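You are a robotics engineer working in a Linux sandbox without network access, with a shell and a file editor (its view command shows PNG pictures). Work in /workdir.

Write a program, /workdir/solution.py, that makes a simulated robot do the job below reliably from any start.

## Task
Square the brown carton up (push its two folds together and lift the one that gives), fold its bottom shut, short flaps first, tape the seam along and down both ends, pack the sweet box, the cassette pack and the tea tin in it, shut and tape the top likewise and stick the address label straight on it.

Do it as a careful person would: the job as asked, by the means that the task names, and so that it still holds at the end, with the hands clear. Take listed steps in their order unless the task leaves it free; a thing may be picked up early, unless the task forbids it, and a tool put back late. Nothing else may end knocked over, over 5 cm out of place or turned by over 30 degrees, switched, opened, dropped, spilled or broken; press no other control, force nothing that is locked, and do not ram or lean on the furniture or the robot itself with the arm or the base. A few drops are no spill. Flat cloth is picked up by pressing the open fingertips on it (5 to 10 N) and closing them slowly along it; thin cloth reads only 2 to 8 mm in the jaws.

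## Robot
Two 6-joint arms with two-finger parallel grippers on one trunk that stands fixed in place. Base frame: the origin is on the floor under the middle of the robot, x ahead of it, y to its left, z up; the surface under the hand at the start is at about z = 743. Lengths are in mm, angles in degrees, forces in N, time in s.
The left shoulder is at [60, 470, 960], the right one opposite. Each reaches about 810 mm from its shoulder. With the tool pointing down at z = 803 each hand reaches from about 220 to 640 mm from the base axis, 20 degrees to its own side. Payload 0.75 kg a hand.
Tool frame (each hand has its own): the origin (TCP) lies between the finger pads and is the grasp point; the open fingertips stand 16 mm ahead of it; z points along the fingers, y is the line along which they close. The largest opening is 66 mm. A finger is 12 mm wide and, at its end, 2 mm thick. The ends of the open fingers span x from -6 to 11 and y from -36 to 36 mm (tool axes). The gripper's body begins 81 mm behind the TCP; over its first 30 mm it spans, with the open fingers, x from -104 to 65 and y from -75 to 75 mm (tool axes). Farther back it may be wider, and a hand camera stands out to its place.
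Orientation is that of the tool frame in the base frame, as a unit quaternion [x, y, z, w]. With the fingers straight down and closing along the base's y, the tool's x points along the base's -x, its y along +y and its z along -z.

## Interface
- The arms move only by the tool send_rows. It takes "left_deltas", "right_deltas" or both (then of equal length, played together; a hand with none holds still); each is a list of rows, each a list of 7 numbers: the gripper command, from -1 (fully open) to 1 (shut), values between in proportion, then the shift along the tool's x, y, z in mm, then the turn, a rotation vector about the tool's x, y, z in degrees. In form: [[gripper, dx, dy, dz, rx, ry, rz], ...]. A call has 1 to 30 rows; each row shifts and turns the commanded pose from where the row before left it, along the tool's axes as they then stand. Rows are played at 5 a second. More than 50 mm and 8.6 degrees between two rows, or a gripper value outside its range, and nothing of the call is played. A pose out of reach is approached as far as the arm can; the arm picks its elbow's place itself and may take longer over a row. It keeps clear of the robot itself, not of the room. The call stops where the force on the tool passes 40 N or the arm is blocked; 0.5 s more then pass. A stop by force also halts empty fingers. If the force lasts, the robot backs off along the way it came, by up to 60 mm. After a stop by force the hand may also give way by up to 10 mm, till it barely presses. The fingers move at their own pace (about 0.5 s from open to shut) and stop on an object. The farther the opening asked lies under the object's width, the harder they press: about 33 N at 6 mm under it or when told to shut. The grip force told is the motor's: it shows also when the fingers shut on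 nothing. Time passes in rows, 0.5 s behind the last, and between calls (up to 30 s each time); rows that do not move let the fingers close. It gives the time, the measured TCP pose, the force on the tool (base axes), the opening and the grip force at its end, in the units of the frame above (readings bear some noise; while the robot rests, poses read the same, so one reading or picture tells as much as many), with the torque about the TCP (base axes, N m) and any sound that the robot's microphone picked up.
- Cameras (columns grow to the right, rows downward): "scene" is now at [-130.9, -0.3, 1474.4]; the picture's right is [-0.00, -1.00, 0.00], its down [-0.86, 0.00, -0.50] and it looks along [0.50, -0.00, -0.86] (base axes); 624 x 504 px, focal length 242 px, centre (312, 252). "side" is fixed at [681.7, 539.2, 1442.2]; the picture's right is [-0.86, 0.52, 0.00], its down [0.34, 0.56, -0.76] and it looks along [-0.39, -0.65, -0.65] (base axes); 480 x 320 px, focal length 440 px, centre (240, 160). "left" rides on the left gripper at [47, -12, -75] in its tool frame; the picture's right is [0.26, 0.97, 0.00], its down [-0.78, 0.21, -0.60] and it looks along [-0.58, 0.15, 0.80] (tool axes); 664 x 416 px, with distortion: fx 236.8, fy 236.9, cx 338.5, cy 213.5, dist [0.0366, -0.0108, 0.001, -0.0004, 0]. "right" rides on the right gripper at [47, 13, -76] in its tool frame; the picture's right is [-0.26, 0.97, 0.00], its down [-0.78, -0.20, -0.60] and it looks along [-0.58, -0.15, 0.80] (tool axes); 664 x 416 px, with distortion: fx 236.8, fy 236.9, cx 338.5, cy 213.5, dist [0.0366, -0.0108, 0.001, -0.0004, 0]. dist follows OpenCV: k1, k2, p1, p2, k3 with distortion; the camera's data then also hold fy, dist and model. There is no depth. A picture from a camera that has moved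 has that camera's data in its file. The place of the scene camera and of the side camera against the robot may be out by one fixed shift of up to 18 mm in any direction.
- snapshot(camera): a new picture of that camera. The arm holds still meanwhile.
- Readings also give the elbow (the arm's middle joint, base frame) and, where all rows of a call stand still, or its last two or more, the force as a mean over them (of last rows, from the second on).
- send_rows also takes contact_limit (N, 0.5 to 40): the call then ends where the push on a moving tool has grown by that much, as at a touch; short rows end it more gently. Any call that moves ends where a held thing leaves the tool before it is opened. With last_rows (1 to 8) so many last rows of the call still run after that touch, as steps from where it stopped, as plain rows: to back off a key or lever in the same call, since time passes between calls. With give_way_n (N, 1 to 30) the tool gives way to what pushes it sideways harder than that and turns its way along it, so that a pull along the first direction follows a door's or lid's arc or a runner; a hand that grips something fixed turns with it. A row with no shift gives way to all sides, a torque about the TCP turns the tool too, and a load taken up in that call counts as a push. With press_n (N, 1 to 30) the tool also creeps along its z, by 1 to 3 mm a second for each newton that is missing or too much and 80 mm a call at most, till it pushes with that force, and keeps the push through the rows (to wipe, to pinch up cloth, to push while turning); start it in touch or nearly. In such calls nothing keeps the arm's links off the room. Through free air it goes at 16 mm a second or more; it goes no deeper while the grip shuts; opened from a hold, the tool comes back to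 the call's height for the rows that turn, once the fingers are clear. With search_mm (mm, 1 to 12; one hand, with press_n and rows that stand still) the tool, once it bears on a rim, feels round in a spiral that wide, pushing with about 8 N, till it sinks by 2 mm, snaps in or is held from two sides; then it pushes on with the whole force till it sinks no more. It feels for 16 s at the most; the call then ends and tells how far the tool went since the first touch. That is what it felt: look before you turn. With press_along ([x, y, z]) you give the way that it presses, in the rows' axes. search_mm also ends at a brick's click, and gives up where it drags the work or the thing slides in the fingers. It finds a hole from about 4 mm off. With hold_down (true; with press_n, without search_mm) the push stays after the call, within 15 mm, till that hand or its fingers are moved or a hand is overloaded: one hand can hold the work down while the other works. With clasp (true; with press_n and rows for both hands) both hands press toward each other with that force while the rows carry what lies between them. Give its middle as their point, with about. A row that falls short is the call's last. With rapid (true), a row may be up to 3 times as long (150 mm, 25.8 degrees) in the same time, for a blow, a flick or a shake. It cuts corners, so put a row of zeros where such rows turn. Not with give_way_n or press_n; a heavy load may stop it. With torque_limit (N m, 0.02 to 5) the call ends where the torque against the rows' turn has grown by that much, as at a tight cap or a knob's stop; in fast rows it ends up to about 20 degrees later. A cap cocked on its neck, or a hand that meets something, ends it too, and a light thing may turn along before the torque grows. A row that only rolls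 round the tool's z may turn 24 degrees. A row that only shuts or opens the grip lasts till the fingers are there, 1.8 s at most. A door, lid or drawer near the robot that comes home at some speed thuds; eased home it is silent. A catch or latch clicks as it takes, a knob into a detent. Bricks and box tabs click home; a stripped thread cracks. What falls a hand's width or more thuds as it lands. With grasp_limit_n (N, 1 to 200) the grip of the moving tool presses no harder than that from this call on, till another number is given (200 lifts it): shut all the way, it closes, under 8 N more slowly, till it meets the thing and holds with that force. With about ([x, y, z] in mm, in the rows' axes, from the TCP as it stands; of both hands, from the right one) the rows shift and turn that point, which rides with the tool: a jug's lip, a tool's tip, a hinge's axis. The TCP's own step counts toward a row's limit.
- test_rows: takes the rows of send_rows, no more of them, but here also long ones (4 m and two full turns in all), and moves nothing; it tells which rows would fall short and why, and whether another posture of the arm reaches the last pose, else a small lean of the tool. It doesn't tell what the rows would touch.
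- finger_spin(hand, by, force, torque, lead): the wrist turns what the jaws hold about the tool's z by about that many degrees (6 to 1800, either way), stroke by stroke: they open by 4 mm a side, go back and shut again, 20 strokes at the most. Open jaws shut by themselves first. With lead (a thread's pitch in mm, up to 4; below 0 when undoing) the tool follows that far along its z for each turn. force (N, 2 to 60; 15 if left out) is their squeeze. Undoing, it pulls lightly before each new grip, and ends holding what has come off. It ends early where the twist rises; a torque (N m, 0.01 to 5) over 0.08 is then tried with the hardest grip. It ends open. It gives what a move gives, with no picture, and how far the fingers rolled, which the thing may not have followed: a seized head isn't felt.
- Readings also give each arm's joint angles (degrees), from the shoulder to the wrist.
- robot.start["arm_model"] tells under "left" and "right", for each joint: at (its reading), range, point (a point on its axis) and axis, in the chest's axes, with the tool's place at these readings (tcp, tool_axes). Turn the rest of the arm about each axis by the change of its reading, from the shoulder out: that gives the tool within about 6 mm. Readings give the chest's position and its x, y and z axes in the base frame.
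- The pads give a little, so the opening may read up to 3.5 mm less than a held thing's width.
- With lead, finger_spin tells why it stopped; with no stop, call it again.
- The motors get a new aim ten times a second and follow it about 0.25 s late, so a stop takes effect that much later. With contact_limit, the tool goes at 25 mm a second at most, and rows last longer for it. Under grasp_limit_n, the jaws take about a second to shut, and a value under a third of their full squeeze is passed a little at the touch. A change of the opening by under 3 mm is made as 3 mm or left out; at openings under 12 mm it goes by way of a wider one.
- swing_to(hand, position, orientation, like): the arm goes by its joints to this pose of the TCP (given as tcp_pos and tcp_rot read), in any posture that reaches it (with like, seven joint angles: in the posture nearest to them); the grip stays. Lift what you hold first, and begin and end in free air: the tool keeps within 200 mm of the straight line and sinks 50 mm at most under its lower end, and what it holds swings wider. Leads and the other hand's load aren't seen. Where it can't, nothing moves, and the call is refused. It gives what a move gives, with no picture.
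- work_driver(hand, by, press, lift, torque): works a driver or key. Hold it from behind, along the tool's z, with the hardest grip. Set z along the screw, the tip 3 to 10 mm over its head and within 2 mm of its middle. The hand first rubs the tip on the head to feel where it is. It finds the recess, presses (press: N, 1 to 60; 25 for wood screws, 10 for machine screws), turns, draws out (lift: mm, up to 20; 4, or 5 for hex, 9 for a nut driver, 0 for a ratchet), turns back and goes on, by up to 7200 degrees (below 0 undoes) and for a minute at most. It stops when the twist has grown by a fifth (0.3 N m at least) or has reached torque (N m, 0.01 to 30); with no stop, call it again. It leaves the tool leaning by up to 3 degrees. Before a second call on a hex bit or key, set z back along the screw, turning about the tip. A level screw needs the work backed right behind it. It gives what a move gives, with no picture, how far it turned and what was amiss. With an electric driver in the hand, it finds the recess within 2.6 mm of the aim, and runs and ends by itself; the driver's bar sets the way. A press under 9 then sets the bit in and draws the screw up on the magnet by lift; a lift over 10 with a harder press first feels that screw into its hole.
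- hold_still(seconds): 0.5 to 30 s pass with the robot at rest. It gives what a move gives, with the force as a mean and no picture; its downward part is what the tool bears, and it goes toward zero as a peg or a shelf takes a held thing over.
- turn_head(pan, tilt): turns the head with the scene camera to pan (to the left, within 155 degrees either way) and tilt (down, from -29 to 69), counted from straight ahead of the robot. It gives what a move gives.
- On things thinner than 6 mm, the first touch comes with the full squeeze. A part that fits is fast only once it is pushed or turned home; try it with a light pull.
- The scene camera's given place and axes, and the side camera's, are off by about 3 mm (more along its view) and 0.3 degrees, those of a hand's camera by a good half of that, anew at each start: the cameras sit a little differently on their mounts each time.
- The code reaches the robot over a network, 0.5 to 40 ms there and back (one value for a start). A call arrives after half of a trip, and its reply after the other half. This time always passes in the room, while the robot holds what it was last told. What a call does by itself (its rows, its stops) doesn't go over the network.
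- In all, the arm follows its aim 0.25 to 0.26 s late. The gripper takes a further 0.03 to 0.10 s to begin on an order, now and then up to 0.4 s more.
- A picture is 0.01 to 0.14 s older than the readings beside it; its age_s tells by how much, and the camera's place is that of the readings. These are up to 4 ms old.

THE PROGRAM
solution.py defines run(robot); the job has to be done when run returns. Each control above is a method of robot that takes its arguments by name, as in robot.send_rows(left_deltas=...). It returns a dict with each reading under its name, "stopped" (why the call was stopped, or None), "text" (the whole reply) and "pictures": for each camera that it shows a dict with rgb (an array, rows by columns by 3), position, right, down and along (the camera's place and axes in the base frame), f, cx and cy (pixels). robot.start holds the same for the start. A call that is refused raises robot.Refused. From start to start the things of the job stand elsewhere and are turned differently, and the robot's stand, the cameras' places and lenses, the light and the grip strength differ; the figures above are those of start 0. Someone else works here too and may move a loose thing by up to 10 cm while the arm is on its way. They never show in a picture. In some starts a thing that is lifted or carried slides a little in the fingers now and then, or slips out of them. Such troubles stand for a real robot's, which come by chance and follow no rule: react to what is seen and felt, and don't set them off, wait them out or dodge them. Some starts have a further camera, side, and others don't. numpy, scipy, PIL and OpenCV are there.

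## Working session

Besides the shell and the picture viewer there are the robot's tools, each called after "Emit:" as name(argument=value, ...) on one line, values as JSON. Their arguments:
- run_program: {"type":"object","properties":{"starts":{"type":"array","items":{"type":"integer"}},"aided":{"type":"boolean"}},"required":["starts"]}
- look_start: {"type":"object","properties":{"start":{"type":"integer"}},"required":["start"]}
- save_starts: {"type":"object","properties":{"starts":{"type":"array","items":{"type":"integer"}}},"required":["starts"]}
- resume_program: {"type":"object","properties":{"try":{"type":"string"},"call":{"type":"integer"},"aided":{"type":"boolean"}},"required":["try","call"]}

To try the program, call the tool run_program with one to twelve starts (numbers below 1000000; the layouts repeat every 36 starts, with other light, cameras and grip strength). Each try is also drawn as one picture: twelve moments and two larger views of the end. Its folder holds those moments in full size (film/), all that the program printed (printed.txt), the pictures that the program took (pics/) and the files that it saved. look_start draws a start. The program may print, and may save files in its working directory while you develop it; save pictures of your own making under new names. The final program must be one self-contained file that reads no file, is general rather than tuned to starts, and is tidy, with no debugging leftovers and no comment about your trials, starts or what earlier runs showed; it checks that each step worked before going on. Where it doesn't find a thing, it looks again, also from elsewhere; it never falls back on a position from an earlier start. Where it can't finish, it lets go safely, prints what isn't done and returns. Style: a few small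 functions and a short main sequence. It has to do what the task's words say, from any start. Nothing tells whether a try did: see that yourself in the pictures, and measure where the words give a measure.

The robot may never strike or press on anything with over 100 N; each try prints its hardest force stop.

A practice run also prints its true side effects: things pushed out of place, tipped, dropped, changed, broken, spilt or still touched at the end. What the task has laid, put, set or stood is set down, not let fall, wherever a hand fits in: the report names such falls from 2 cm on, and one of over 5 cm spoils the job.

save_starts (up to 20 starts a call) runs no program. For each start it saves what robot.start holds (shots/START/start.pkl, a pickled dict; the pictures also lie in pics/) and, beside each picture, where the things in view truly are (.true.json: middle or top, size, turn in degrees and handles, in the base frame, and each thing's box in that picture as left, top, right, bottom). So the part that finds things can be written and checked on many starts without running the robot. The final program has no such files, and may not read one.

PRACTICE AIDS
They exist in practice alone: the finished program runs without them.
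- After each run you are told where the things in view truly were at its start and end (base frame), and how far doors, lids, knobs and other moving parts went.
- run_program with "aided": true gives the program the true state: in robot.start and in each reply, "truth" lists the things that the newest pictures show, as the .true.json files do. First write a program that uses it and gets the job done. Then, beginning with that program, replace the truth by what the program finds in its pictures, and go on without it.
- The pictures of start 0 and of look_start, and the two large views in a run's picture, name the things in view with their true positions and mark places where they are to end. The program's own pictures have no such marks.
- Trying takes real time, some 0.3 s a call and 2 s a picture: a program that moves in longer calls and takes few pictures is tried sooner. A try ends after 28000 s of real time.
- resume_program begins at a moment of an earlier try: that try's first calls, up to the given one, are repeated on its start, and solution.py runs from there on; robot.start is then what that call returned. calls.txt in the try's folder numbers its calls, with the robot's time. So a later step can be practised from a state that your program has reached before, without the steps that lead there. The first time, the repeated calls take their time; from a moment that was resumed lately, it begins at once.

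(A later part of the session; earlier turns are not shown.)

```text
truly, at the end (base frame, mm): brown carton middle [458.0, -53.0, 791.0], turned -40.0 degrees; sweet box middle [401.0, -74.0, 762.0], turned -33.0 degrees; brown carton inside top [408.0, -112.0, 744.0], turned -40.0 degrees; cassette pack middle [365.0, -111.0, 778.0], turned -34.0 degrees; tea tin middle [445.0, -168.0, 779.0], turned 143.0 degrees; address label middle [433.0, -80.0, 847.0], turned -130.0 degrees; red tape gun middle [497.0, -464.0, 765.0], turned 17.0 degrees; brown carton back top flap middle [382.0, -140.0, 844.0], turned to 90.2 degrees (shut 90.0, open 0.0); brown carton back wall middle [357.0, -169.0, 791.0], turned to 89.2 degrees (shut 90.0, open 0.0); brown carton right top flap middle [464.0, -158.0, 841.0], turned to 90.0 degrees (shut 90.0, open 0.0)
truly, parts that move: brown carton left bottom flap turns from 90 (shut) to 0 (open) degrees: 0 at the start, 0 to 160.8 on the way, 89.7 at the end; brown carton front bottom flap turns from 90 (shut) to 0 (open) degrees: 0 at the start, -1.1 to 90.9 on the way, 90 at the end; brown carton back bottom flap turns from 90 (shut) to 0 (open) degrees: 0 at the start, -1.5 to 90.9 on the way, 90 at the end; brown carton left wall turns from 90 (shut) to 0 (open) degrees: 2 at the start, 2 to 135 on the way, 90.8 at the end; brown carton back wall turns from 90 (shut) to 0 (open) degrees: 178 at the start, 45 to 178 on the way, 89.2 at the end; brown carton left top flap turns from 90 (shut) to 0 (open) degrees: 0 at the start, 0 to 94.6 on the way, 89.9 at the end; brown carton front top flap turns from 90 (shut) to 0 (open) degrees: 0 at the start, -92.4 to 90.3 on the way, 90.3 at the end; brown carton back top flap turns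 from 90 (shut) to 0 (open) degrees: 0 at the start, -102.9 to 90.3 on the way, 90.2 at the end

start 427: the program ran to its end; ended at 1102 s after 551 calls; force stops 0; side effects: none; picture: runs/139_start427/film.png
truly, at the start (base frame, mm): brown carton middle [544.0, 108.0, 732.0], turned -68.0 degrees; sweet box middle [336.0, 203.0, 748.0], turned 40.0 degrees; brown carton inside top [500.0, 91.0, 809.0], turned -68.0 degrees; cassette pack middle [261.0, 269.0, 765.0], turned -90.0 degrees; tea tin middle [403.0, 465.0, 765.0], turned 90.0 degrees; address label middle [443.0, 356.0, 805.0], turned -52.0 degrees; brown carton front bottom flap middle [459.0, 74.0, 732.0], turned to 0.0 degrees (shut 90.0, open 0.0); brown carton left bottom flap middle [449.0, 108.0, 739.0], turned to 0.0 degrees (shut 90.0, open 0.0); brown carton back bottom flap middle [515.0, -65.0, 741.0], turned to 0.0 degrees (shut 90.0, open 0.0); brown carton left wall middle [530.0, 141.0, 739.0], turned to 2.0 degrees (shut 90.0, open 0.0); label feeder middle [473.0, 379.0, 768.0], turned -52.0 degrees; brown carton back wall middle [600.0, -31.0, 741.0], turned to 178.0 degrees (shut 90.0, open 0.0); brown carton left top flap middle [612.0, 174.0, 739.0], turned to 0.0 degrees (shut 90.0, open 0.0); brown carton front top flap middle [628.0, 143.0, 732.0], turned to 0.0 degrees (shut 90.0, open 0.0); brown carton back top flap middle [685.0, 4.0, 741.0], turned to 0.0 degrees (shut 90.0, open 0.0)
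truly, at the end (base frame, mm): brown carton middle [509.0, 0.0, 785.0], turned -40.0 degrees; sweet box middle [451.0, -22.0, 756.0], turned -31.0 degrees; brown carton inside top [459.0, -59.0, 738.0], turned -40.0 degrees; cassette pack middle [418.0, -64.0, 772.0], turned 149.0 degrees; tea tin middle [499.0, -116.0, 773.0], turned -73.0 degrees; address label middle [487.0, -33.0, 840.0], turned -130.0 degrees; label feeder middle [473.0, 379.0, 768.0], turned -52.0 degrees
truly, parts that move: brown carton front bottom flap turns from 90 (shut) to 0 (open) degrees: 0 at the start, -0.4 to 90.7 on the way, 90 at the end; brown carton left bottom flap turns from 90 (shut) to 0 (open) degrees: 0 at the start, 0 to 159.2 on the way, 89.7 at the end; brown carton back bottom flap turns from 90 (shut) to 0 (open) degrees: 0 at the start, -0.5 to 90.9 on the way, 90 at the end; brown carton left wall turns from 90 (shut) to 0 (open) degrees: 2 at the start, 2 to 135 on the way, 90.5 at the end; brown carton back wall turns from 90 (shut) to 0 (open) degrees: 178 at the start, 45 to 178 on the way, 89.5 at the end; brown carton left top flap turns from 90 (shut) to 0 (open) degrees: 0 at the start, 0 to 93.9 on the way, 89.9 at the end; brown carton front top flap turns from 90 (shut) to 0 (open) degrees: 0 at the start, -94 to 90.3 on the way, 90.2 at the end; brown carton back top flap turns from 90 (shut) to 0 (open) degrees: 0 at the start, -98.7 to 90.3 on the way, 90.2 at the end

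start 428: the program ran to its end; ended at 1724 s after 713 calls; force stops 0; side effects: none; picture: runs/139_start428/film.png
truly, at the start (base frame, mm): brown carton middle [457.0, -144.0, 748.0], turned -109.0 degrees; sweet box middle [356.0, 95.0, 764.0], turned -111.0 degrees; brown carton inside top [413.0, -128.0, 825.0], turned -109.0 degrees; cassette pack middle [410.0, 289.0, 781.0], turned 103.0 degrees; tea tin middle [483.0, 170.0, 781.0], turned 24.0 degrees; address label middle [602.0, 117.0, 821.0], turned -90.0 degrees; brown carton front bottom flap middle [371.0, -113.0, 748.0], turned to 0.0 degrees (shut 90.0, open 0.0); brown carton left bottom flap middle [386.0, -81.0, 755.0], turned to 0.0 degrees (shut 90.0, open 0.0); brown carton back bottom flap middle [321.0, -255.0, 757.0], turned to 0.0 degrees (shut 90.0, open 0.0); brown carton left wall middle [469.0, -110.0, 755.0], turned to 2.0 degrees (shut 90.0, open 0.0); brown carton back wall middle [407.0, -285.0, 757.0], turned to 178.0 degrees (shut 90.0, open 0.0); brown carton left top flap middle [551.0, -140.0, 755.0], turned to 0.0 degrees (shut 90.0, open 0.0); brown carton front top flap middle [543.0, -174.0, 748.0], turned to 0.0 degrees (shut 90.0, open 0.0); brown carton back top flap middle [493.0, -315.0, 757.0], turned to 0.0 degrees (shut 90.0, open 0.0); label feeder middle [640.0, 117.0, 784.0], turned -90.0 degrees; brown carton leaflet middle [714.0, -207.0, 879.0], turned -99.0 degrees
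truly, at the end (base frame, mm): brown carton middle [453.0, -66.0, 801.0], turned -40.0 degrees; sweet box middle [399.0, -90.0, 772.0], turned 148.0 degrees; brown carton inside top [404.0, -125.0, 754.0], turned -40.0 degrees; cassette pack middle [364.0, -129.0, 788.0], turned -33.0 degrees; tea tin middle [445.0, -185.0, 789.0], turned -14.0 degrees; address label middle [602.0, 117.0, 821.0], turned -90.0 degrees; red tape gun middle [369.0, -619.0, 774.0], turned 61.0 degrees; brown carton back top flap middle [377.0, -153.0, 854.0], turned to 90.3 degrees (shut 90.0, open 0.0); brown carton back wall middle [352.0, -182.0, 801.0], turned to 89.3 degrees (shut 90.0, open 0.0); brown carton right top flap middle [459.0, -172.0, 851.0], turned to 90.0 degrees (shut 90.0, open 0.0); brown carton right wall middle [488.0, -197.0, 801.0], turned to 90.7 degrees (shut 90.0, open 0.0)
truly, parts that move: brown carton front bottom flap turns from 90 (shut) to 0 (open) degrees: 0 at the start, 0 to 91.1 on the way, 90 at the end; brown carton left bottom flap turns from 90 (shut) to 0 (open) degrees: 0 at the start, 0 to 164.8 on the way, 89.7 at the end; brown carton back bottom flap turns from 90 (shut) to 0 (open) degrees: 0 at the start, 0 to 91.1 on the way, 90 at the end; brown carton left wall turns from 90 (shut) to 0 (open) degrees: 2 at the start, 2 to 135 on the way, 90.7 at the end; brown carton back wall turns from 90 (shut) to 0 (open) degrees: 178 at the start, 45 to 178 on the way, 89.3 at the end; brown carton left top flap turns from 90 (shut) to 0 (open) degrees: 0 at the start, 0 to 90.7 on the way, 90 at the end; brown carton front top flap turns from 90 (shut) to 0 (open) degrees: 0 at the start, -92.6 to 90.3 on the way, 90.3 at the end; brown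 carton back top flap turns from 90 (shut) to 0 (open) degrees: 0 at the start, -100.5 to 90.3 on the way, 90.3 at the end
Not done: taping its top, and all that follows it (the flaps do not stay folded).

start 429: the program ran to its end; ended at 1022 s after 514 calls; force stops 0; side effects: none; picture: runs/139_start429/film.png
truly, at the start (base frame, mm): brown carton middle [417.0, -140.0, 748.0], turned -58.0 degrees; sweet box middle [363.0, 89.0, 764.0], turned 3.0 degrees; brown carton inside top [377.0, -165.0, 825.0], turned -58.0 degrees; cassette pack middle [424.0, 204.0, 781.0], turned 0.0 degrees; tea tin middle [425.0, 283.0, 781.0], turned -92.0 degrees; address label middle [620.0, 117.0, 821.0], turned -103.0 degrees; brown carton left bottom flap middle [325.0, -157.0, 755.0], turned to 0.0 degrees (shut 90.0, open 0.0); brown carton front bottom flap middle [340.0, -188.0, 748.0], turned to 0.0 degrees (shut 90.0, open 0.0); brown carton left wall middle [399.0, -110.0, 755.0], turned to 2.0 degrees (shut 90.0, open 0.0); brown carton left top flap middle [473.0, -64.0, 755.0], turned to 0.0 degrees (shut 90.0, open 0.0); brown carton back bottom flap middle [419.0, -316.0, 757.0], turned to 0.0 degrees (shut 90.0, open 0.0); brown carton front top flap middle [495.0, -92.0, 748.0], turned to 0.0 degrees (shut 90.0, open 0.0); brown carton back wall middle [497.0, -267.0, 757.0], turned to 178.0 degrees (shut 90.0, open 0.0); brown carton back top flap middle [574.0, -219.0, 757.0], turned to 0.0 degrees (shut 90.0, open 0.0); label feeder middle [657.0, 109.0, 784.0], turned -103.0 degrees
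truly, at the end (base frame, mm): brown carton middle [458.0, -50.0, 801.0], turned -39.0 degrees; sweet box middle [400.0, -73.0, 772.0], turned -32.0 degrees; brown carton inside top [409.0, -109.0, 754.0], turned -39.0 degrees; cassette pack middle [364.0, -111.0, 788.0], turned -33.0 degrees; tea tin middle [450.0, -165.0, 789.0], turned 168.0 degrees; address label middle [434.0, -82.0, 856.0], turned -130.0 degrees; red tape gun middle [522.0, -503.0, 775.0], turned 30.0 degrees; brown carton back wall middle [359.0, -168.0, 801.0], turned to 89.2 degrees (shut 90.0, open 0.0); brown carton back top flap middle [383.0, -138.0, 854.0], turned to 90.2 degrees (shut 90.0, open 0.0); brown carton right top flap middle [466.0, -155.0, 851.0], turned to 90.0 degrees (shut 90.0, open 0.0)
truly, parts that move: brown carton left bottom flap turns from 90 (shut) to 0 (open) degrees: 0 at the start, 0 to 162.8 on the way, 89.7 at the end; brown carton front bottom flap turns from 90 (shut) to 0 (open) degrees: 0 at the start, -0.3 to 90.8 on the way, 90 at the end; brown carton left wall turns from 90 (shut) to 0 (open) degrees: 2 at the start, 2 to 135 on the way, 90.8 at the end; brown carton left top flap turns from 90 (shut) to 0 (open) degrees: 0 at the start, 0 to 93.7 on the way, 90 at the end; brown carton back bottom flap turns from 90 (shut) to 0 (open) degrees: 0 at the start, -1.2 to 90.9 on the way, 90 at the end; brown carton front top flap turns from 90 (shut) to 0 (open) degrees: 0 at the start, -92 to 90.3 on the way, 90.3 at the end; brown carton back wall turns from 90 (shut) to 0 (open) degrees: 178 at the start, 45 to 178 on the way, 89.2 at the end; brown carton back top flap turns from 90 (shut) to 0 (open) degrees: 0 at the start, -101.7 to 90.3 on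 the way, 90.2 at the end

start 430: the program ran to its end; ended at 1025 s after 532 calls; force stops 0; side effects: none; picture: runs/139_start430/film.png
truly, at the start (base frame, mm): brown carton middle [453.0, -255.0, 734.0], turned -78.0 degrees; sweet box middle [385.0, -52.0, 750.0], turned -149.0 degrees; brown carton inside top [407.0, -265.0, 811.0], turned -78.0 degrees; cassette pack middle [549.0, 152.0, 767.0], turned 73.0 degrees; tea tin middle [403.0, 196.0, 767.0], turned -142.0 degrees; address label middle [560.0, -14.0, 807.0], turned -92.0 degrees; brown carton back wall middle [484.0, -402.0, 743.0], turned to 178.0 degrees (shut 90.0, open 0.0); brown carton left wall middle [446.0, -221.0, 741.0], turned to 2.0 degrees (shut 90.0, open 0.0); brown carton back bottom flap middle [395.0, -421.0, 743.0], turned to 0.0 degrees (shut 90.0, open 0.0); brown carton front bottom flap middle [364.0, -274.0, 734.0], turned to 0.0 degrees (shut 90.0, open 0.0); brown carton back top flap middle [573.0, -383.0, 743.0], turned to 0.0 degrees (shut 90.0, open 0.0); brown carton left bottom flap middle [360.0, -239.0, 741.0], turned to 0.0 degrees (shut 90.0, open 0.0); brown carton front top flap middle [542.0, -236.0, 734.0], turned to 0.0 degrees (shut 90.0, open 0.0); brown carton left top flap middle [531.0, -203.0, 741.0], turned to 0.0 degrees (shut 90.0, open 0.0); red tape gun middle [480.0, -587.0, 761.0], turned 15.0 degrees; brown carton leaflet middle [777.0, -336.0, 865.0], turned -84.0 degrees
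truly, at the end (base frame, mm): brown carton middle [465.0, -53.0, 787.0], turned -35.0 degrees; sweet box middle [411.0, -84.0, 758.0], turned 152.0 degrees; brown carton inside top [422.0, -116.0, 740.0], turned -35.0 degrees; cassette pack middle [374.0, -126.0, 774.0], turned -31.0 degrees; tea tin middle [457.0, -177.0, 775.0], turned 175.0 degrees; address label middle [451.0, -94.0, 842.0], turned -122.0 degrees; red tape gun middle [485.0, -586.0, 761.0], turned 14.0 degrees; brown carton back wall middle [377.0, -179.0, 787.0], turned to 89.4 degrees (shut 90.0, open 0.0); brown carton back top flap middle [398.0, -147.0, 840.0], turned to 90.2 degrees (shut 90.0, open 0.0)
truly, parts that move: brown carton back wall turns from 90 (shut) to 0 (open) degrees: 178 at the start, 45 to 178 on the way, 89.4 at the end; brown carton left wall turns from 90 (shut) to 0 (open) degrees: 2 at the start, 2 to 135 on the way, 90.6 at the end; brown carton back bottom flap turns from 90 (shut) to 0 (open) degrees: 0 at the start, -0.1 to 90.9 on the way, 90 at the end; brown carton front bottom flap turns from 90 (shut) to 0 (open) degrees: 0 at the start, 0 to 90.9 on the way, 90 at the end; brown carton back top flap turns from 90 (shut) to 0 (open) degrees: 0 at the start, -100.2 to 90.3 on the way, 90.2 at the end; brown carton left bottom flap turns from 90 (shut) to 0 (open) degrees: 0 at the start, 0 to 160.8 on the way, 89.7 at the end; brown carton front top flap turns from 90 (shut) to 0 (open) degrees: 0 at the start, -95.4 to 90.3 on the way, 90.3 at the end; brown carton left top flap turns from 90 (shut) to 0 (open) degrees: 0 at the start, 0 to 91.9 on the way, 90 at the end

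start 431: the program ran to its end; ended at 1038 s after 530 calls; force stops 0; side effects: none; picture: runs/139_start431/film.png
truly, at the start (base frame, mm): brown carton middle [359.0, -215.0, 744.0], turned -107.0 degrees; sweet box middle [346.0, 10.0, 760.0], turned -10.0 degrees; brown carton inside top [314.0, -201.0, 821.0], turned -107.0 degrees; cassette pack middle [369.0, 123.0, 777.0], turned 155.0 degrees; tea tin middle [387.0, 235.0, 777.0], turned -138.0 degrees; address label middle [529.0, 103.0, 817.0], turned -97.0 degrees; brown carton left wall middle [369.0, -181.0, 750.0], turned to 2.0 degrees (shut 90.0, open 0.0); brown carton left bottom flap middle [286.0, -156.0, 750.0], turned to 0.0 degrees (shut 90.0, open 0.0); brown carton front bottom flap middle [272.0, -188.0, 744.0], turned to 0.0 degrees (shut 90.0, open 0.0); brown carton left top flap middle [453.0, -207.0, 750.0], turned to 0.0 degrees (shut 90.0, open 0.0); brown carton front top flap middle [447.0, -241.0, 744.0], turned to 0.0 degrees (shut 90.0, open 0.0); brown carton back wall middle [316.0, -358.0, 753.0], turned to 178.0 degrees (shut 90.0, open 0.0); brown carton back bottom flap middle [228.0, -332.0, 753.0], turned to 0.0 degrees (shut 90.0, open 0.0); brown carton back top flap middle [403.0, -385.0, 753.0], turned to 0.0 degrees (shut 90.0, open 0.0); label feeder middle [566.0, 98.0, 780.0], turned -97.0 degrees; brown carton leaflet middle [706.0, -230.0, 875.0], turned -80.0 degrees
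truly, at the end (base frame, mm): brown carton middle [455.0, -49.0, 797.0], turned -38.0 degrees; sweet box middle [399.0, -77.0, 767.0], turned 149.0 degrees; brown carton inside top [407.0, -110.0, 750.0], turned -38.0 degrees; cassette pack middle [367.0, -115.0, 784.0], turned 150.0 degrees; tea tin middle [452.0, -165.0, 784.0], turned -174.0 degrees; address label middle [434.0, -84.0, 852.0], turned -129.0 degrees; red tape gun middle [361.0, -626.0, 771.0], turned 12.0 degrees; brown carton back top flap middle [382.0, -139.0, 850.0], turned to 90.2 degrees (shut 90.0, open 0.0); brown carton back wall middle [358.0, -169.0, 797.0], turned to 89.2 degrees (shut 90.0, open 0.0); brown carton right top flap middle [465.0, -154.0, 846.0], turned to 90.0 degrees (shut 90.0, open 0.0)
truly, parts that move: brown carton left wall turns from 90 (shut) to 0 (open) degrees: 2 at the start, 2 to 135 on the way, 90.8 at the end; brown carton left bottom flap turns from 90 (shut) to 0 (open) degrees: 0 at the start, 0 to 161.3 on the way, 89.7 at the end; brown carton front bottom flap turns from 90 (shut) to 0 (open) degrees: 0 at the start, 0 to 90.8 on the way, 90 at the end; brown carton left top flap turns from 90 (shut) to 0 (open) degrees: 0 at the start, 0 to 94.6 on the way, 90 at the end; brown carton front top flap turns from 90 (shut) to 0 (open) degrees: 0 at the start, -93.6 to 90.3 on the way, 90.3 at the end; brown carton back wall turns from 90 (shut) to 0 (open) degrees: 178 at the start, 45 to 178 on the way, 89.2 at the end; brown carton back bottom flap turns from 90 (shut) to 0 (open) degrees: 0 at the start, 0 to 90.7 on the way, 90 at the end; brown carton back top flap turns from 90 (shut) to 0 (open) degrees: 0 at the start, -100.9 to 90.3 on the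 way, 90.2 at the end

start 432: the program ran to its end; ended at 1083 s after 537 calls; force stops 0; side effects: none; picture: runs/139_start432/film.png
truly, at the start (base frame, mm): brown carton middle [376.0, -265.0, 749.0], turned -100.0 degrees; sweet box middle [457.0, -73.0, 765.0], turned -19.0 degrees; brown carton inside top [330.0, -257.0, 825.0], turned -100.0 degrees; cassette pack middle [474.0, 28.0, 782.0], turned -13.0 degrees; tea tin middle [488.0, 131.0, 782.0], turned 161.0 degrees; address label middle [613.0, -77.0, 822.0], turned -82.0 degrees; brown carton back wall middle [349.0, -413.0, 758.0], turned to 178.0 degrees (shut 90.0, open 0.0); brown carton back top flap middle [439.0, -429.0, 758.0], turned to 0.0 degrees (shut 90.0, open 0.0); brown carton left wall middle [383.0, -231.0, 755.0], turned to 2.0 degrees (shut 90.0, open 0.0); brown carton front top flap middle [466.0, -282.0, 749.0], turned to 0.0 degrees (shut 90.0, open 0.0); brown carton left bottom flap middle [297.0, -215.0, 755.0], turned to 0.0 degrees (shut 90.0, open 0.0); brown carton left top flap middle [469.0, -247.0, 755.0], turned to 0.0 degrees (shut 90.0, open 0.0); brown carton back bottom flap middle [259.0, -396.0, 758.0], turned to 0.0 degrees (shut 90.0, open 0.0); brown carton front bottom flap middle [286.0, -249.0, 749.0], turned to 0.0 degrees (shut 90.0, open 0.0); label feeder middle [651.0, -71.0, 784.0], turned -82.0 degrees; red tape gun middle [430.0, -669.0, 776.0], turned -13.0 degrees
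truly, at the end (base frame, mm): brown carton middle [455.0, -114.0, 802.0], turned -40.0 degrees; sweet box middle [397.0, -135.0, 772.0], turned -31.0 degrees; brown carton inside top [406.0, -173.0, 755.0], turned -40.0 degrees; cassette pack middle [362.0, -174.0, 789.0], turned 146.0 degrees; tea tin middle [445.0, -229.0, 789.0], turned 118.0 degrees; address label middle [429.0, -143.0, 857.0], turned -130.0 degrees; red tape gun middle [436.0, -673.0, 776.0], turned -14.0 degrees; brown carton back top flap middle [380.0, -202.0, 855.0], turned to 90.2 degrees (shut 90.0, open 0.0); brown carton back wall middle [356.0, -231.0, 802.0], turned to 89.5 degrees (shut 90.0, open 0.0); brown carton right top flap middle [462.0, -219.0, 851.0], turned to 89.9 degrees (shut 90.0, open 0.0); brown carton right wall middle [491.0, -244.0, 802.0], turned to 90.5 degrees (shut 90.0, open 0.0); brown carton front top flap middle [430.0, -143.0, 855.0], turned to 90.2 degrees (shut 90.0, open 0.0); brown carton left top flap middle [348.0, -126.0, 851.0], turned to 89.9 degrees (shut 90.0, open 0.0); brown carton back bottom flap middle [380.0, -202.0, 749.0], turned to 90.0 degrees (shut 90.0, open 0.0)
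truly, parts that move: brown carton back wall turns from 90 (shut) to 0 (open) degrees: 178 at the start, 45 to 178 on the way, 89.5 at the end; brown carton back top flap turns from 90 (shut) to 0 (open) degrees: 0 at the start, -103 to 90.3 on the way, 90.2 at the end; brown carton left wall turns from 90 (shut) to 0 (open) degrees: 2 at the start, 2 to 135 on the way, 90.5 at the end; brown carton front top flap turns from 90 (shut) to 0 (open) degrees: 0 at the start, -93.5 to 90.3 on the way, 90.2 at the end; brown carton left bottom flap turns from 90 (shut) to 0 (open) degrees: 0 at the start, 0 to 161.4 on the way, 89.7 at the end; brown carton left top flap turns from 90 (shut) to 0 (open) degrees: 0 at the start, 0 to 90 on the way, 89.9 at the end; brown carton back bottom flap turns from 90 (shut) to 0 (open) degrees: 0 at the start, 0 to 90.6 on the way, 90 at the end; brown carton front bottom flap turns from 90 (shut) to 0 (open) degrees: 0 at the start, 0 to 90.5 on the way, 90 at the end

start 433: the program ran to its end; ended at 1119 s after 579 calls; force stops 0; side effects: none; picture: runs/139_start433/film.png
truly, at the start (base frame, mm): brown carton middle [418.0, -85.0, 748.0], turned -61.0 degrees; sweet box middle [419.0, 122.0, 764.0], turned -1.0 degrees; brown carton inside top [377.0, -108.0, 824.0], turned -61.0 degrees; cassette pack middle [299.0, 251.0, 781.0], turned -95.0 degrees; tea tin middle [405.0, 298.0, 781.0], turned -156.0 degrees; address label middle [610.0, 177.0, 821.0], turned -46.0 degrees; brown carton left bottom flap middle [325.0, -97.0, 754.0], turned to 0.0 degrees (shut 90.0, open 0.0); brown carton front bottom flap middle [338.0, -129.0, 748.0], turned to 0.0 degrees (shut 90.0, open 0.0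); brown carton left wall middle [401.0, -55.0, 754.0], turned to 2.0 degrees (shut 90.0, open 0.0); brown carton back bottom flap middle [410.0, -261.0, 757.0], turned to 0.0 degrees (shut 90.0, open 0.0); brown carton left top flap middle [478.0, -13.0, 754.0], turned to 0.0 degrees (shut 90.0, open 0.0); brown carton back wall middle [490.0, -217.0, 757.0], turned to 178.0 degrees (shut 90.0, open 0.0); brown carton front top flap middle [498.0, -41.0, 748.0], turned to 0.0 degrees (shut 90.0, open 0.0); brown carton back top flap middle [570.0, -173.0, 757.0], turned to 0.0 degrees (shut 90.0, open 0.0); label feeder middle [637.0, 204.0, 783.0], turned -46.0 degrees
truly, at the end (base frame, mm): brown carton middle [456.0, -53.0, 801.0], turned -40.0 degrees; sweet box middle [403.0, -77.0, 771.0], turned -31.0 degrees; brown carton inside top [407.0, -112.0, 754.0], turned -40.0 degrees; cassette pack middle [368.0, -115.0, 787.0], turned 146.0 degrees; tea tin middle [446.0, -167.0, 788.0], turned 163.0 degrees; address label middle [430.0, -90.0, 856.0], turned -132.0 degrees; brown carton back wall middle [359.0, -172.0, 801.0], turned to 90.4 degrees (shut 90.0, open 0.0); brown carton back top flap middle [383.0, -142.0, 854.0], turned to 90.2 degrees (shut 90.0, open 0.0); red tape gun middle [591.0, -412.0, 775.0], turned 25.0 degrees; brown carton right top flap middle [464.0, -159.0, 850.0], turned to 90.0 degrees (shut 90.0, open 0.0)
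truly, parts that move: brown carton left bottom flap turns from 90 (shut) to 0 (open) degrees: 0 at the start, 0 to 162.1 on the way, 89.7 at the end; brown carton front bottom flap turns from 90 (shut) to 0 (open) degrees: 0 at the start, 0 to 90.5 on the way, 90 at the end; brown carton left wall turns from 90 (shut) to 0 (open) degrees: 2 at the start, 2 to 135 on the way, 89.6 at the end; brown carton back bottom flap turns from 90 (shut) to 0 (open) degrees: 0 at the start, 0 to 90.5 on the way, 90 at the end; brown carton left top flap turns from 90 (shut) to 0 (open) degrees: 0 at the start, 0 to 91.6 on the way, 90 at the end; brown carton back wall turns from 90 (shut) to 0 (open) degrees: 178 at the start, 45 to 178 on the way, 90.4 at the end; brown carton front top flap turns from 90 (shut) to 0 (open) degrees: 0 at the start, -92.8 to 90.3 on the way, 90.3 at the end; brown carton back top flap turns from 90 (shut) to 0 (open) degrees: 0 at the start, -99.2 to 90.3 on the way, 90.2 at the end

start 434: the program ran to its end; ended at 1098 s after 550 calls; force stops 0; side effects: none; picture: runs/139_start434/film.png
truly, at the start (base frame, mm): brown carton middle [306.0, -181.0, 733.0], turned -97.0 degrees; sweet box middle [363.0, 57.0, 750.0], turned -176.0 degrees; brown carton inside top [260.0, -175.0, 810.0], turned -97.0 degrees; cassette pack middle [383.0, 201.0, 767.0], turned 135.0 degrees; tea tin middle [510.0, 38.0, 767.0], turned 169.0 degrees; address label middle [515.0, 154.0, 807.0], turned -77.0 degrees; brown carton back top flap middle [378.0, -341.0, 742.0], turned to 0.0 degrees (shut 90.0, open 0.0); brown carton front top flap middle [397.0, -193.0, 733.0], turned to 0.0 degrees (shut 90.0, open 0.0); brown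 carton left top flap middle [398.0, -157.0, 740.0], turned to 0.0 degrees (shut 90.0, open 0.0); brown carton leaflet middle [681.0, -202.0, 864.0], turned -107.0 degrees; brown carton back wall middle [288.0, -330.0, 742.0], turned to 178.0 degrees (shut 90.0, open 0.0); label feeder middle [552.0, 163.0, 769.0], turned -77.0 degrees; brown carton left wall middle [311.0, -146.0, 740.0], turned to 2.0 degrees (shut 90.0, open 0.0); red tape gun middle [379.0, -549.0, 761.0], turned 25.0 degrees; brown carton left bottom flap middle [224.0, -135.0, 740.0], turned to 0.0 degrees (shut 90.0, open 0.0); brown carton back bottom flap middle [197.0, -318.0, 742.0], turned to 0.0 degrees (shut 90.0, open 0.0)
truly, at the end (base frame, mm): brown carton middle [458.0, -52.0, 786.0], turned -39.0 degrees; sweet box middle [407.0, -75.0, 757.0], turned 148.0 degrees; brown carton inside top [410.0, -111.0, 739.0], turned -39.0 degrees; cassette pack middle [370.0, -116.0, 773.0], turned 149.0 degrees; tea tin middle [455.0, -166.0, 774.0], turned -166.0 degrees; address label middle [434.0, -80.0, 842.0], turned -129.0 degrees; red tape gun middle [382.0, -550.0, 761.0], turned 25.0 degrees; brown carton back top flap middle [383.0, -140.0, 840.0], turned to 90.2 degrees (shut 90.0, open 0.0); brown carton back wall middle [359.0, -169.0, 786.0], turned to 89.2 degrees (shut 90.0, open 0.0); brown carton right top flap middle [466.0, -157.0, 836.0], turned to 90.0 degrees (shut 90.0, open 0.0)
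truly, parts that move: brown carton back top flap turns from 90 (shut) to 0 (open) degrees: 0 at the start, -101.3 to 90.3 on the way, 90.2 at the end; brown carton front top flap turns from 90 (shut) to 0 (open) degrees: 0 at the start, -91.8 to 90.3 on the way, 90.3 at the end; brown carton left top flap turns from 90 (shut) to 0 (open) degrees: 0 at the start, 0 to 94.5 on the way, 90 at the end; brown carton back wall turns from 90 (shut) to 0 (open) degrees: 178 at the start, 45 to 178 on the way, 89.2 at the end; brown carton left wall turns from 90 (shut) to 0 (open) degrees: 2 at the start, 2 to 135 on the way, 90.8 at the end; brown carton left bottom flap turns from 90 (shut) to 0 (open) degrees: 0 at the start, 0 to 161.8 on the way, 89.7 at the end; brown carton back bottom flap turns from 90 (shut) to 0 (open) degrees: 0 at the start, 0 to 90.8 on the way, 90 at the end; brown carton front bottom flap turns from 90 (shut) to 0 (open) degrees: 0 at the start, 0 to 90.7 on the way, 90 at the end
```

```bash
cd /workdir && cmp solution.py bak/final139.py && echo same; ls runs | grep '^139'; ls runs/139_start428; cat runs/139_start428/printed.txt | tail -20; ls runs/139_start428/pics | wc -l
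```

```text
same
139_start423
139_start424
139_start425
139_start426
139_start427
139_start428
139_start429
139_start430
139_start431
139_start432
139_start433
139_start434
calls.txt
film
film.png
pics
printed.txt
solution.py
Not done: taping its top, and all that follows it (the flaps do not stay folded).
576
```

```bash
cd /workdir && cat src/p8_steps.py
```

```text
# ---------------------------------------------------------------- the steps of the job


def moved(path, shift):
    return {leg: [aim._replace(T=shift @ aim.T) for aim in aims] for leg, aims in path.items()}


def both(paths, hands=SIDE):
    """The same kind of path for either hand."""
    return {hand: lambda T, hand=hand: paths(T, hand) for hand in hands}


class Job:
    def __init__(self, robot):
        self.cell = Cell(robot)
        self.arms, self.state = self.cell.arms, self.cell.state

    def reach(self, hand, paths, but, above=0, alone=False):
        """Choose a path and take the hand to its start, or so high above it. If it works alone, the other one makes way."""
        rating, postures, path = self.arms.choose(hand, paths, self.cell.obstacles("table", *but), self.arms[hand].load)
        if rating < -6:
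            raise Failed(f"the {hand} hand does not get at the {but[0]}")
        if alone and self.arms.room(hand, postures, [])[0].min() < MARGIN:
            self.park(OTHER[hand])
        self.arms.travel(hand, shifted(hand, postures[0], UP * above), next(iter(path.values()))[0].width)
        return path

    def approach(self, name, above=0, **ways):
        """Take the hands to a thing and look at it from there. Each way gives a hand's paths for a pose of the thing."""
        for _ in range(3):
            before, paths = self.cell.frame(name), {}
            for hand, way in ways.items():
                paths[hand] = self.reach(hand, way(before), [name], above, not (paths or self.arms[OTHER[hand]].force.any()))
            self.cell.locate(name, *ways)
            if steps(before, self.cell.frame(name), 12, 5) == 1:
                return {hand: moved(path, self.cell.frame(name) @ inv(before)) for hand, path in paths.items()}
        raise Failed(f"the {name} is not where it was seen")

    def ground(self, paths):
        """Feel for what lies under the fingertips. Gives the paths shifted to the height at which each hand meets it."""
        self.arms.follow(paths, near=10, feel=5)
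        return {hand: moved(path, pose(UP * self.arms[hand].excess)) for hand, path in paths.items()}

    def expect(self, name, place, length=15, angle=6):
        """Check that a thing has come to lie where it was taken."""
        self.state[name] = np.array((*place, 0)[:4], float)
        self.cell.locate(name, *SIDE)
        return steps(self.cell.spot(place), self.cell.spot(self.state[name]), length, angle) == 1

    def rise(self, hand, shift=UP * 80, step=20):
        self.arms.swing(hand, [shifted(hand, self.arms[hand].q, shift * share) for share in (0.4, 1)], step)

    def sink(self, hand, T, way=UP):
        posture = self.arms[hand].posture(T)
        self.arms.swing(hand, [shifted(hand, posture, way * height) for height in (60, 30, 0)], 12)

    def park(self, *hands):
        for hand in hands:
            self.arms.travel(hand, PARK)

    def feel(self, hand):
        """Look how a hand holds its load."""
        self.cell.locate_held(hand)
        return self.arms[hand].load.grip

    def release(self, hand):
        name, self.arms[hand].load = self.arms[hand].load.name, NO_LOAD
        self.arms.grip(hand, jaws_for(name))

    def pick(self, hand, name, grip):
        """Lift a thing if it sits right in the jaws. The tape gun is held loosely at first, so that its handle comes to lean on the gripper."""
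        top, *_, bottom = self.approach(name, 15 if name in GOODS else 70, **{hand: lambda T: pick_paths(name, T, grip)})[hand]["at"]
        way = (top.T - bottom.T)[:3, 3] / (top.T - bottom.T)[2, 3]
        self.sink(hand, bottom.T, way)
        self.arms.grip(hand, GOODS[name][1] - 15 if name in GOODS else 0, 12)
        self.arms[hand].load = load_of(name, grip)
        if norm((self.feel(hand) - grip)[:3, 3]) > 20:
            self.release(hand)
            raise Failed(f"the {name} has shifted under the hand")
        self.arms[hand].load = load_of(name, grip if name in GOODS else GUN_HELD)
        self.rise(hand, way * 100, 15)
        if name not in GOODS:
            self.arms.grip(hand, 0)

    def put(self, hand, place):
        """Set down what a hand holds."""
        name, grip = self.arms[hand].load[:2]

        def resting(grip):
            return self.cell.spot(place) @ (pose(grip[:3, 3], GUN_GRIP[:3, :3]) if name == "tape gun" else grip)

        self.reach(hand, [{"at": [Aim(resting(grip))]}], [name], 65)
        self.sink(hand, raised(resting(self.feel(hand)), -1))
        self.state[name], self.cell.toppled[name] = np.array((*place, 0)[:4], float), None
        self.release(hand)
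        self.rise(hand)
        self.cell.locate(name, hand)

    def shelving(self, name, spot):
        """The best way to take one of the goods to a spot on the plate: its rating, the hand, the grip and the place."""
        cell, arms = self.cell, self.arms

        def rated(hold, hand, azimuth):
            grip, parts = goods_grip(name, azimuth, *hold), cell.obstacles("table", name)
            places = [(*spot, turned, PLATE_TOP - self.state["table"][3]) for turned in (0, 180, 30, -30, 150, 210)]
            aims = [Aim(raised(cell.spot(place), 12) @ grip, width=66) for place in places]
            putting, place = best_of((arms.rate(hand, {"at": [aim]}, parts, load_of(name, grip))[0], place) for aim, place in zip(aims, places))
            return min(putting, arms.choose(hand, pick_paths(name, cell.frame(name), grip), parts)[0]), name, hand, grip, place

        holds = [[55], [62]] if cell.toppled.get(name) else [[0], [20], [-20], [35], [-35], [38, 0.2], [-30, -0.2]]
        return best_of(itertools.starmap(rated, itertools.product(holds, SIDE, (0, 180))), 6)

    def shelve(self):
        """Move one of the goods to a free spot on the plate: of those that are not there yet, the one that is easiest to get at."""
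        places = {name: self.state[name][:2] for name in GOODS if name in self.state}
        waiting = [name for name, place in places.items() if norm(SHELF - place).min() > 30 or self.cell.toppled.get(name)]

        def free_spot(name):
            return max(SHELF, key=lambda spot: min([70, *[norm(places[other] - spot) for other in places if other != name]]))

        if waiting:
            _, name, hand, grip, place = max((self.shelving(name, free_spot(name)) for name in waiting), key=first)
            self.park(OTHER[hand])
            self.pick(hand, name, grip)
            self.put(hand, place)

    def handle_gun(self, ways, force=200):
        paths = self.approach("tape gun", right=ways)
        self.arms.follow(paths, touch=10)
        self.arms.grip("right", 0, force)
        self.arms.follow(paths, carry=12)
        self.arms.grip("right", 56)
        self.arms.follow(paths, leave=15)

    def shove_gun(self, place):
        """Get the tape gun to lie flat at a place, unless it does."""
        cell = self.cell
        if cell.toppled.get("tape gun"):
            self.handle_gun(lambda G: righting_paths(G, *cell.toppled["tape gun"]), 20)
            self.rise("right")
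            self.recover("tape gun", ["right"])
        if cell.toppled.get("tape gun"):
            raise Failed("the tape gun does not lie flat")
        if steps(cell.frame("tape gun"), cell.spot(place), 18, 9) > 1:
            self.handle_gun(lambda G: shove_paths(G, cell.spot(place)))
            if not self.expect("tape gun", place, 18, 9):
                raise Failed("the tape gun is not in place")

    def nudge_feeder(self, place):
        def ways(F):
            return nudge_paths(F, min((inv(F) @ self.cell.spot(place))[1, 3], 35))

        if norm(place - self.state["feeder"]) > 15:
            hand = max(SIDE, key=lambda hand: self.arms.choose(hand, ways(self.cell.frame("feeder")), TRUNK)[0])
            self.arms.follow(self.approach("feeder", **{hand: ways}), touch=12, carry=5, leave=15)
            self.expect("feeder", place)

    def drag(self, place):
        """Draw the flat carton to where it can be squared, and turn it there."""
        goal = self.cell.spot(place)
        for _ in range(4):
            if steps(self.floor(), goal, 14, 5) == 1:
                return
            hands, _, end = drag_legs(self.floor(), goal)[0]
            beyond = end @ turn(UP * 3 * np.sign(round(rotvec(inv(self.floor()) @ end)[2])))
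            paths = self.approach("carton", **both(lambda _, hand: drag_paths(self.floor(), beyond, hand, len(hands) == 1), hands))
            self.arms.follow(self.ground(paths), carry=8, leave=15)
            self.expect("carton", (*end[:2, 3], heading(end[:3, 0])))
        if steps(self.floor(), goal, 25, 8) > 1:
            raise Failed("the carton does not follow the fingers")

    def floor(self):
        return self.cell.spot(self.state["carton"])

    def square(self):
        arms, state = self.arms, self.state

        def span():
            return norm(np.subtract(*[apply(arms[hand].tool, paths[hand]["pop"][0].point) for hand in SIDE]))

        for grasp in ((14, 13), (14, 15), (17, 11), (17, 14)):
            paths = self.ground(self.approach("carton", **both(lambda _, hand: square_paths(self.floor(), hand, *grasp, state["square"][0]))))
            arms.follow(paths, touch=6)
            flat = span()
            arms.follow(paths, pop=8, start=10)
            if span() < flat - 9 or state["square"][0] > 15:
                break
            arms.move(10, **{hand: (path["near"] + path["touch"] + path["start"])[::-1] for hand, path in paths.items()})
        else:
            raise Failed("neither fold gives")
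        state["square"][0] = 89
        arms.follow(paths, lift=12, press=4, leave=20, over=10)
        arms.wait(8)
        arms.follow(paths, back=10)
        self.cell.locate("carton", *SIDE)
        if abs(state["square"][0] - 90) > 12:
            raise Failed("the carton does not stay square")

    def roll(self, place, flipped):
        """Stand the carton up, with its bottom up or flipped. Also after a stop, the pictures tell how far it has come."""
        stances = STANCES[STANCES.index((self.cell.lying, self.cell.flipped)):STANCES.index((False, flipped)) + 1]
        paths = self.approach("carton", **both(lambda B, hand: roll_paths(B, self.cell.spot(place), flipped, hand)))
        try:
            self.arms.follow(paths, touch=12, carry=22, leave=12)
        except Failed:
            self.let_go(SIDE)
        self.state.update(carton=np.array([*place, 0.0]), flaps=np.zeros(4))
        if not self.cell.rolled(stances):
            raise Failed("the carton does not turn with the hands")

    def slide(self, place):
        """Take the standing carton to a place, unless it is there."""
        goal = self.cell.spot(place)
        for _ in range(3):
            if steps(self.floor(), goal, 17, 6) > 1:
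                paths = self.approach("carton", **both(lambda B, hand: slide_paths([B, goal @ inv(self.floor()) @ B], hand)))
                self.arms.follow(paths, touch=12, carry=20, leave=12)
                self.expect("carton", place)
        if steps(self.floor(), goal, 35, 12) > 1:
            raise Failed("the carton does not follow the hands")

    def check_flaps(self, flaps, angles, share):
        before = self.state["flaps"].copy()
        self.state["flaps"][flaps] = angles
        self.cell.locate("carton", *SIDE)
        self.cell.track_flaps(self.cell.views, before)
        if (self.state["flaps"][flaps] / angles).min() < share:
            raise Failed("the flaps do not stay folded")

    def fold(self, ways):
        """Both hands fold some flaps and hold them for the card to set."""
        paths = self.approach("carton", **both(lambda B, hand: ways(B, hand, self.state["flaps"])))
        self.arms.follow(paths, fold=10)
        self.arms.wait(3)
        return paths

    def tuck(self, place):
        """Fold the short flaps so far in that they stay level. Otherwise the long ones jam on them."""
        self.slide(place)
        self.arms.follow(self.fold(tuck_paths), leave=15)
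        self.state["flaps"][SHORT] = 90
        self.cell.locate("carton", *SIDE)
        self.state["flaps"][SHORT] = angles = [self.cell.tucked_angle(flap) for flap in SHORT]
        if min(angles) < 80:
            raise Flawed("the short flaps are not level") if min(angles) > 70 else Failed("the short flaps do not stay folded")

    def bend(self, place, ways, flaps, angles):
        """Fold some flaps so that they come to rest at about these angles."""
        self.slide(place)
        self.arms.follow(self.fold(ways), leave=15)
        self.check_flaps(flaps, angles, 0.6)

    def shut(self):
        """Fold the long flaps. The left hand takes both of them over and stays on the seam."""
        if not self.cell.taped:
            self.arms.move(15, left=self.fold(fold_paths)["left"]["leave"])
            self.check_flaps(LONG, (88, 45), 0.5)
        self.arms.follow(self.approach("carton", left=lambda B: [hold_path(B)]), hold=10)
        self.rise("right")
        self.check_flaps(LONG, 88, 0.85)

    def bring(self, name, grip, path):
        """The right hand fetches a thing to the start of its path on the carton. Gives that path for the thing as it is held."""
        self.pick("right", name, grip)
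        self.approach("carton", right=lambda B: [path(B, self.arms["right"].load.grip)])
        return path(self.cell.frame("carton"), self.feel("right"))

    def tape(self, place, rest):
        """Shut the long flaps, run the gun up one end, along the seam and down the other end, and lay it down."""
        cell, self.state["flaps"][LONG] = self.cell, np.minimum(self.state["flaps"][LONG], 48)
        self.slide(place)
        self.shut()
        paths = {"right": self.attempt(["right"], self.fetch_gun, rest), "left": hold_path(cell.frame("carton"))}
        self.arms.follow(paths, press=10, near=10, up=5, aside=12, along=7)
        self.arms.follow({"right": moved(paths["right"], pose(UP * -max(self.arms["right"].excess, 0)))}, down=4, cut=8)
        self.attempt(["right"], self.return_gun, rest)
        self.rise("left")
        cell.taped, self.state["square"][0] = True, 90
        self.approach("carton", **both(look_paths))
        gaps = cell.tape_gaps()
        cell.taped = (gaps < END).sum() < 85
        if len(gaps):
            raise Flawed("the tape has gaps") if cell.taped else Failed("the tape does not stick")

    def fetch_gun(self, rest):
        self.shove_gun(rest)
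        return self.bring("tape gun", GUN_GRIP, tape_path)

    def return_gun(self, rest):
        if self.arms["right"].load.name:
            self.put("right", rest)
        self.shove_gun(rest)

    def pack(self, place, name):
        arms, cell = self.arms, self.cell
        if not self.packed(name):
            self.shelve()
            self.slide(place)
            self.park("left")
            B, parts = cell.frame("carton"), cell.obstacles("table", "carton")
            _, grip = best_of((arms.rate("right", pack_path(B, name, grip), parts)[0], grip) for grip in packing_grips(name))
            paths = {"right": self.bring(name, grip, lambda B, grip: pack_path(B, name, grip))}
            arms.follow(paths, lower=12)
            T, arms["right"].load = cell.frame(name), NO_LOAD
            self.state[name] = np.array([*T[:2, 3], heading(T[:3, 0]), 8])
            arms.grip("right", GOODS[name][1] + 8)
            arms.follow(paths, leave=20)
            cell.locate(name, "right")
        if not self.packed(name):
            raise Lost(name)
        del self.state[name]

    def packed(self, name):
        return (np.abs(apply(inv(self.cell.frame("carton")), self.cell.frame(name)[:3, 3]))[:2] < HINGE).all()

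    def label(self, plan):
        """One hand peels the label and lays it on a long flap; the other one presses it on."""
        arms, cell = self.arms, self.cell
        _, R, (hand, other), L = plan.labelling(cell.frame("carton"))
        paths = self.approach("feeder", **{hand: lambda F: [peel_path(F, R)]})
        arms.follow(paths, near=6, touch=6)
        arms.grip(hand, 0)
        arms.follow(paths, lift=6)
        paths = self.approach("carton", **{hand: lambda B: [lay_path(B @ L, R)]})
        self.state["label"] = cell.place(cell.frame("feeder") @ OFFERED)
        if cell.score(cell.views, "label")[0] > 0.4:
            raise Failed("the label stays on its feeder")
        self.state["label"] = cell.place(cell.frame("carton") @ L)
        arms.follow(paths, lay=7)
        paths[other] = self.reach(other, smooth_paths(cell.frame("label")), ["carton"])
        arms.follow(paths, press=8, leave=6, dab=8)

    def check_label(self):
        self.approach("carton", **both(look_paths))
        found = self.cell.track(self.cell.views, "label") > 0.25
        if not (found and self.packed("label") and abs(wrap(self.state["label"][2] - self.state["carton"][2], 90)) < 6):
            raise Failed("the label is not straight on the carton")

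    def recover(self, name, hands):
        """Look all over for a lost thing, from more and more sides, and closely where it seems to be."""
        cell, hands = self.cell, [hand for hand in hands if not self.arms[hand].load.name]
        expected = self.state[name], cell.toppled.get(name)
        for posture, scout in zip([PARK, *SURVEY[[0, 3, 3, 5]]], itertools.cycle(hands[::-1])):
            with contextlib.suppress(Failed):
                self.arms.travel(scout, posture, 66)
            views = [cell.snap(camera) for camera in ("scene", *hands)]
            if cell.seek(views, name) < 0.25:
                continue
            place = cell.frame(name)[:3, 3]
            hand = min(hands, key=lambda hand: norm(place - SHOULDER[hand]))
            for azimuth in heading(place - SHOULDER[hand]) + np.array([-50, 50]):
                with contextlib.suppress(Failed):
                    self.reach(hand, glance_paths(place, azimuth), ["table"])
                    views.append(cell.snap(hand))
            if cell.seek(views, name) > 0.5:
                return
        self.state[name], cell.toppled[name] = expected
        raise Failed(f"the {name} is not to be found")

    def let_go(self, hands):
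        """Get the hands clear and put back what they hold, as far as that goes."""
        def put_back(hand):
            if self.arms[hand].load.name:
                self.put(hand, self.state[self.arms[hand].load.name])

        for action, hand in itertools.product((self.arms.ease, self.rise, put_back, self.park), hands):
            with contextlib.suppress(Failed):
                action(hand)

    def attempt(self, hands, step, *arguments):
        """Try a step a few times. After a failure these hands get clear, and what is lost is looked for."""
        for tries_left in (3, 2, 1, 0):
            try:
                return step(*arguments)
            except Failed as failure:
                self.let_go(hands)
                if not tries_left:
                    raise
                if isinstance(failure, Lost):
                    self.recover(failure.name, hands)
```

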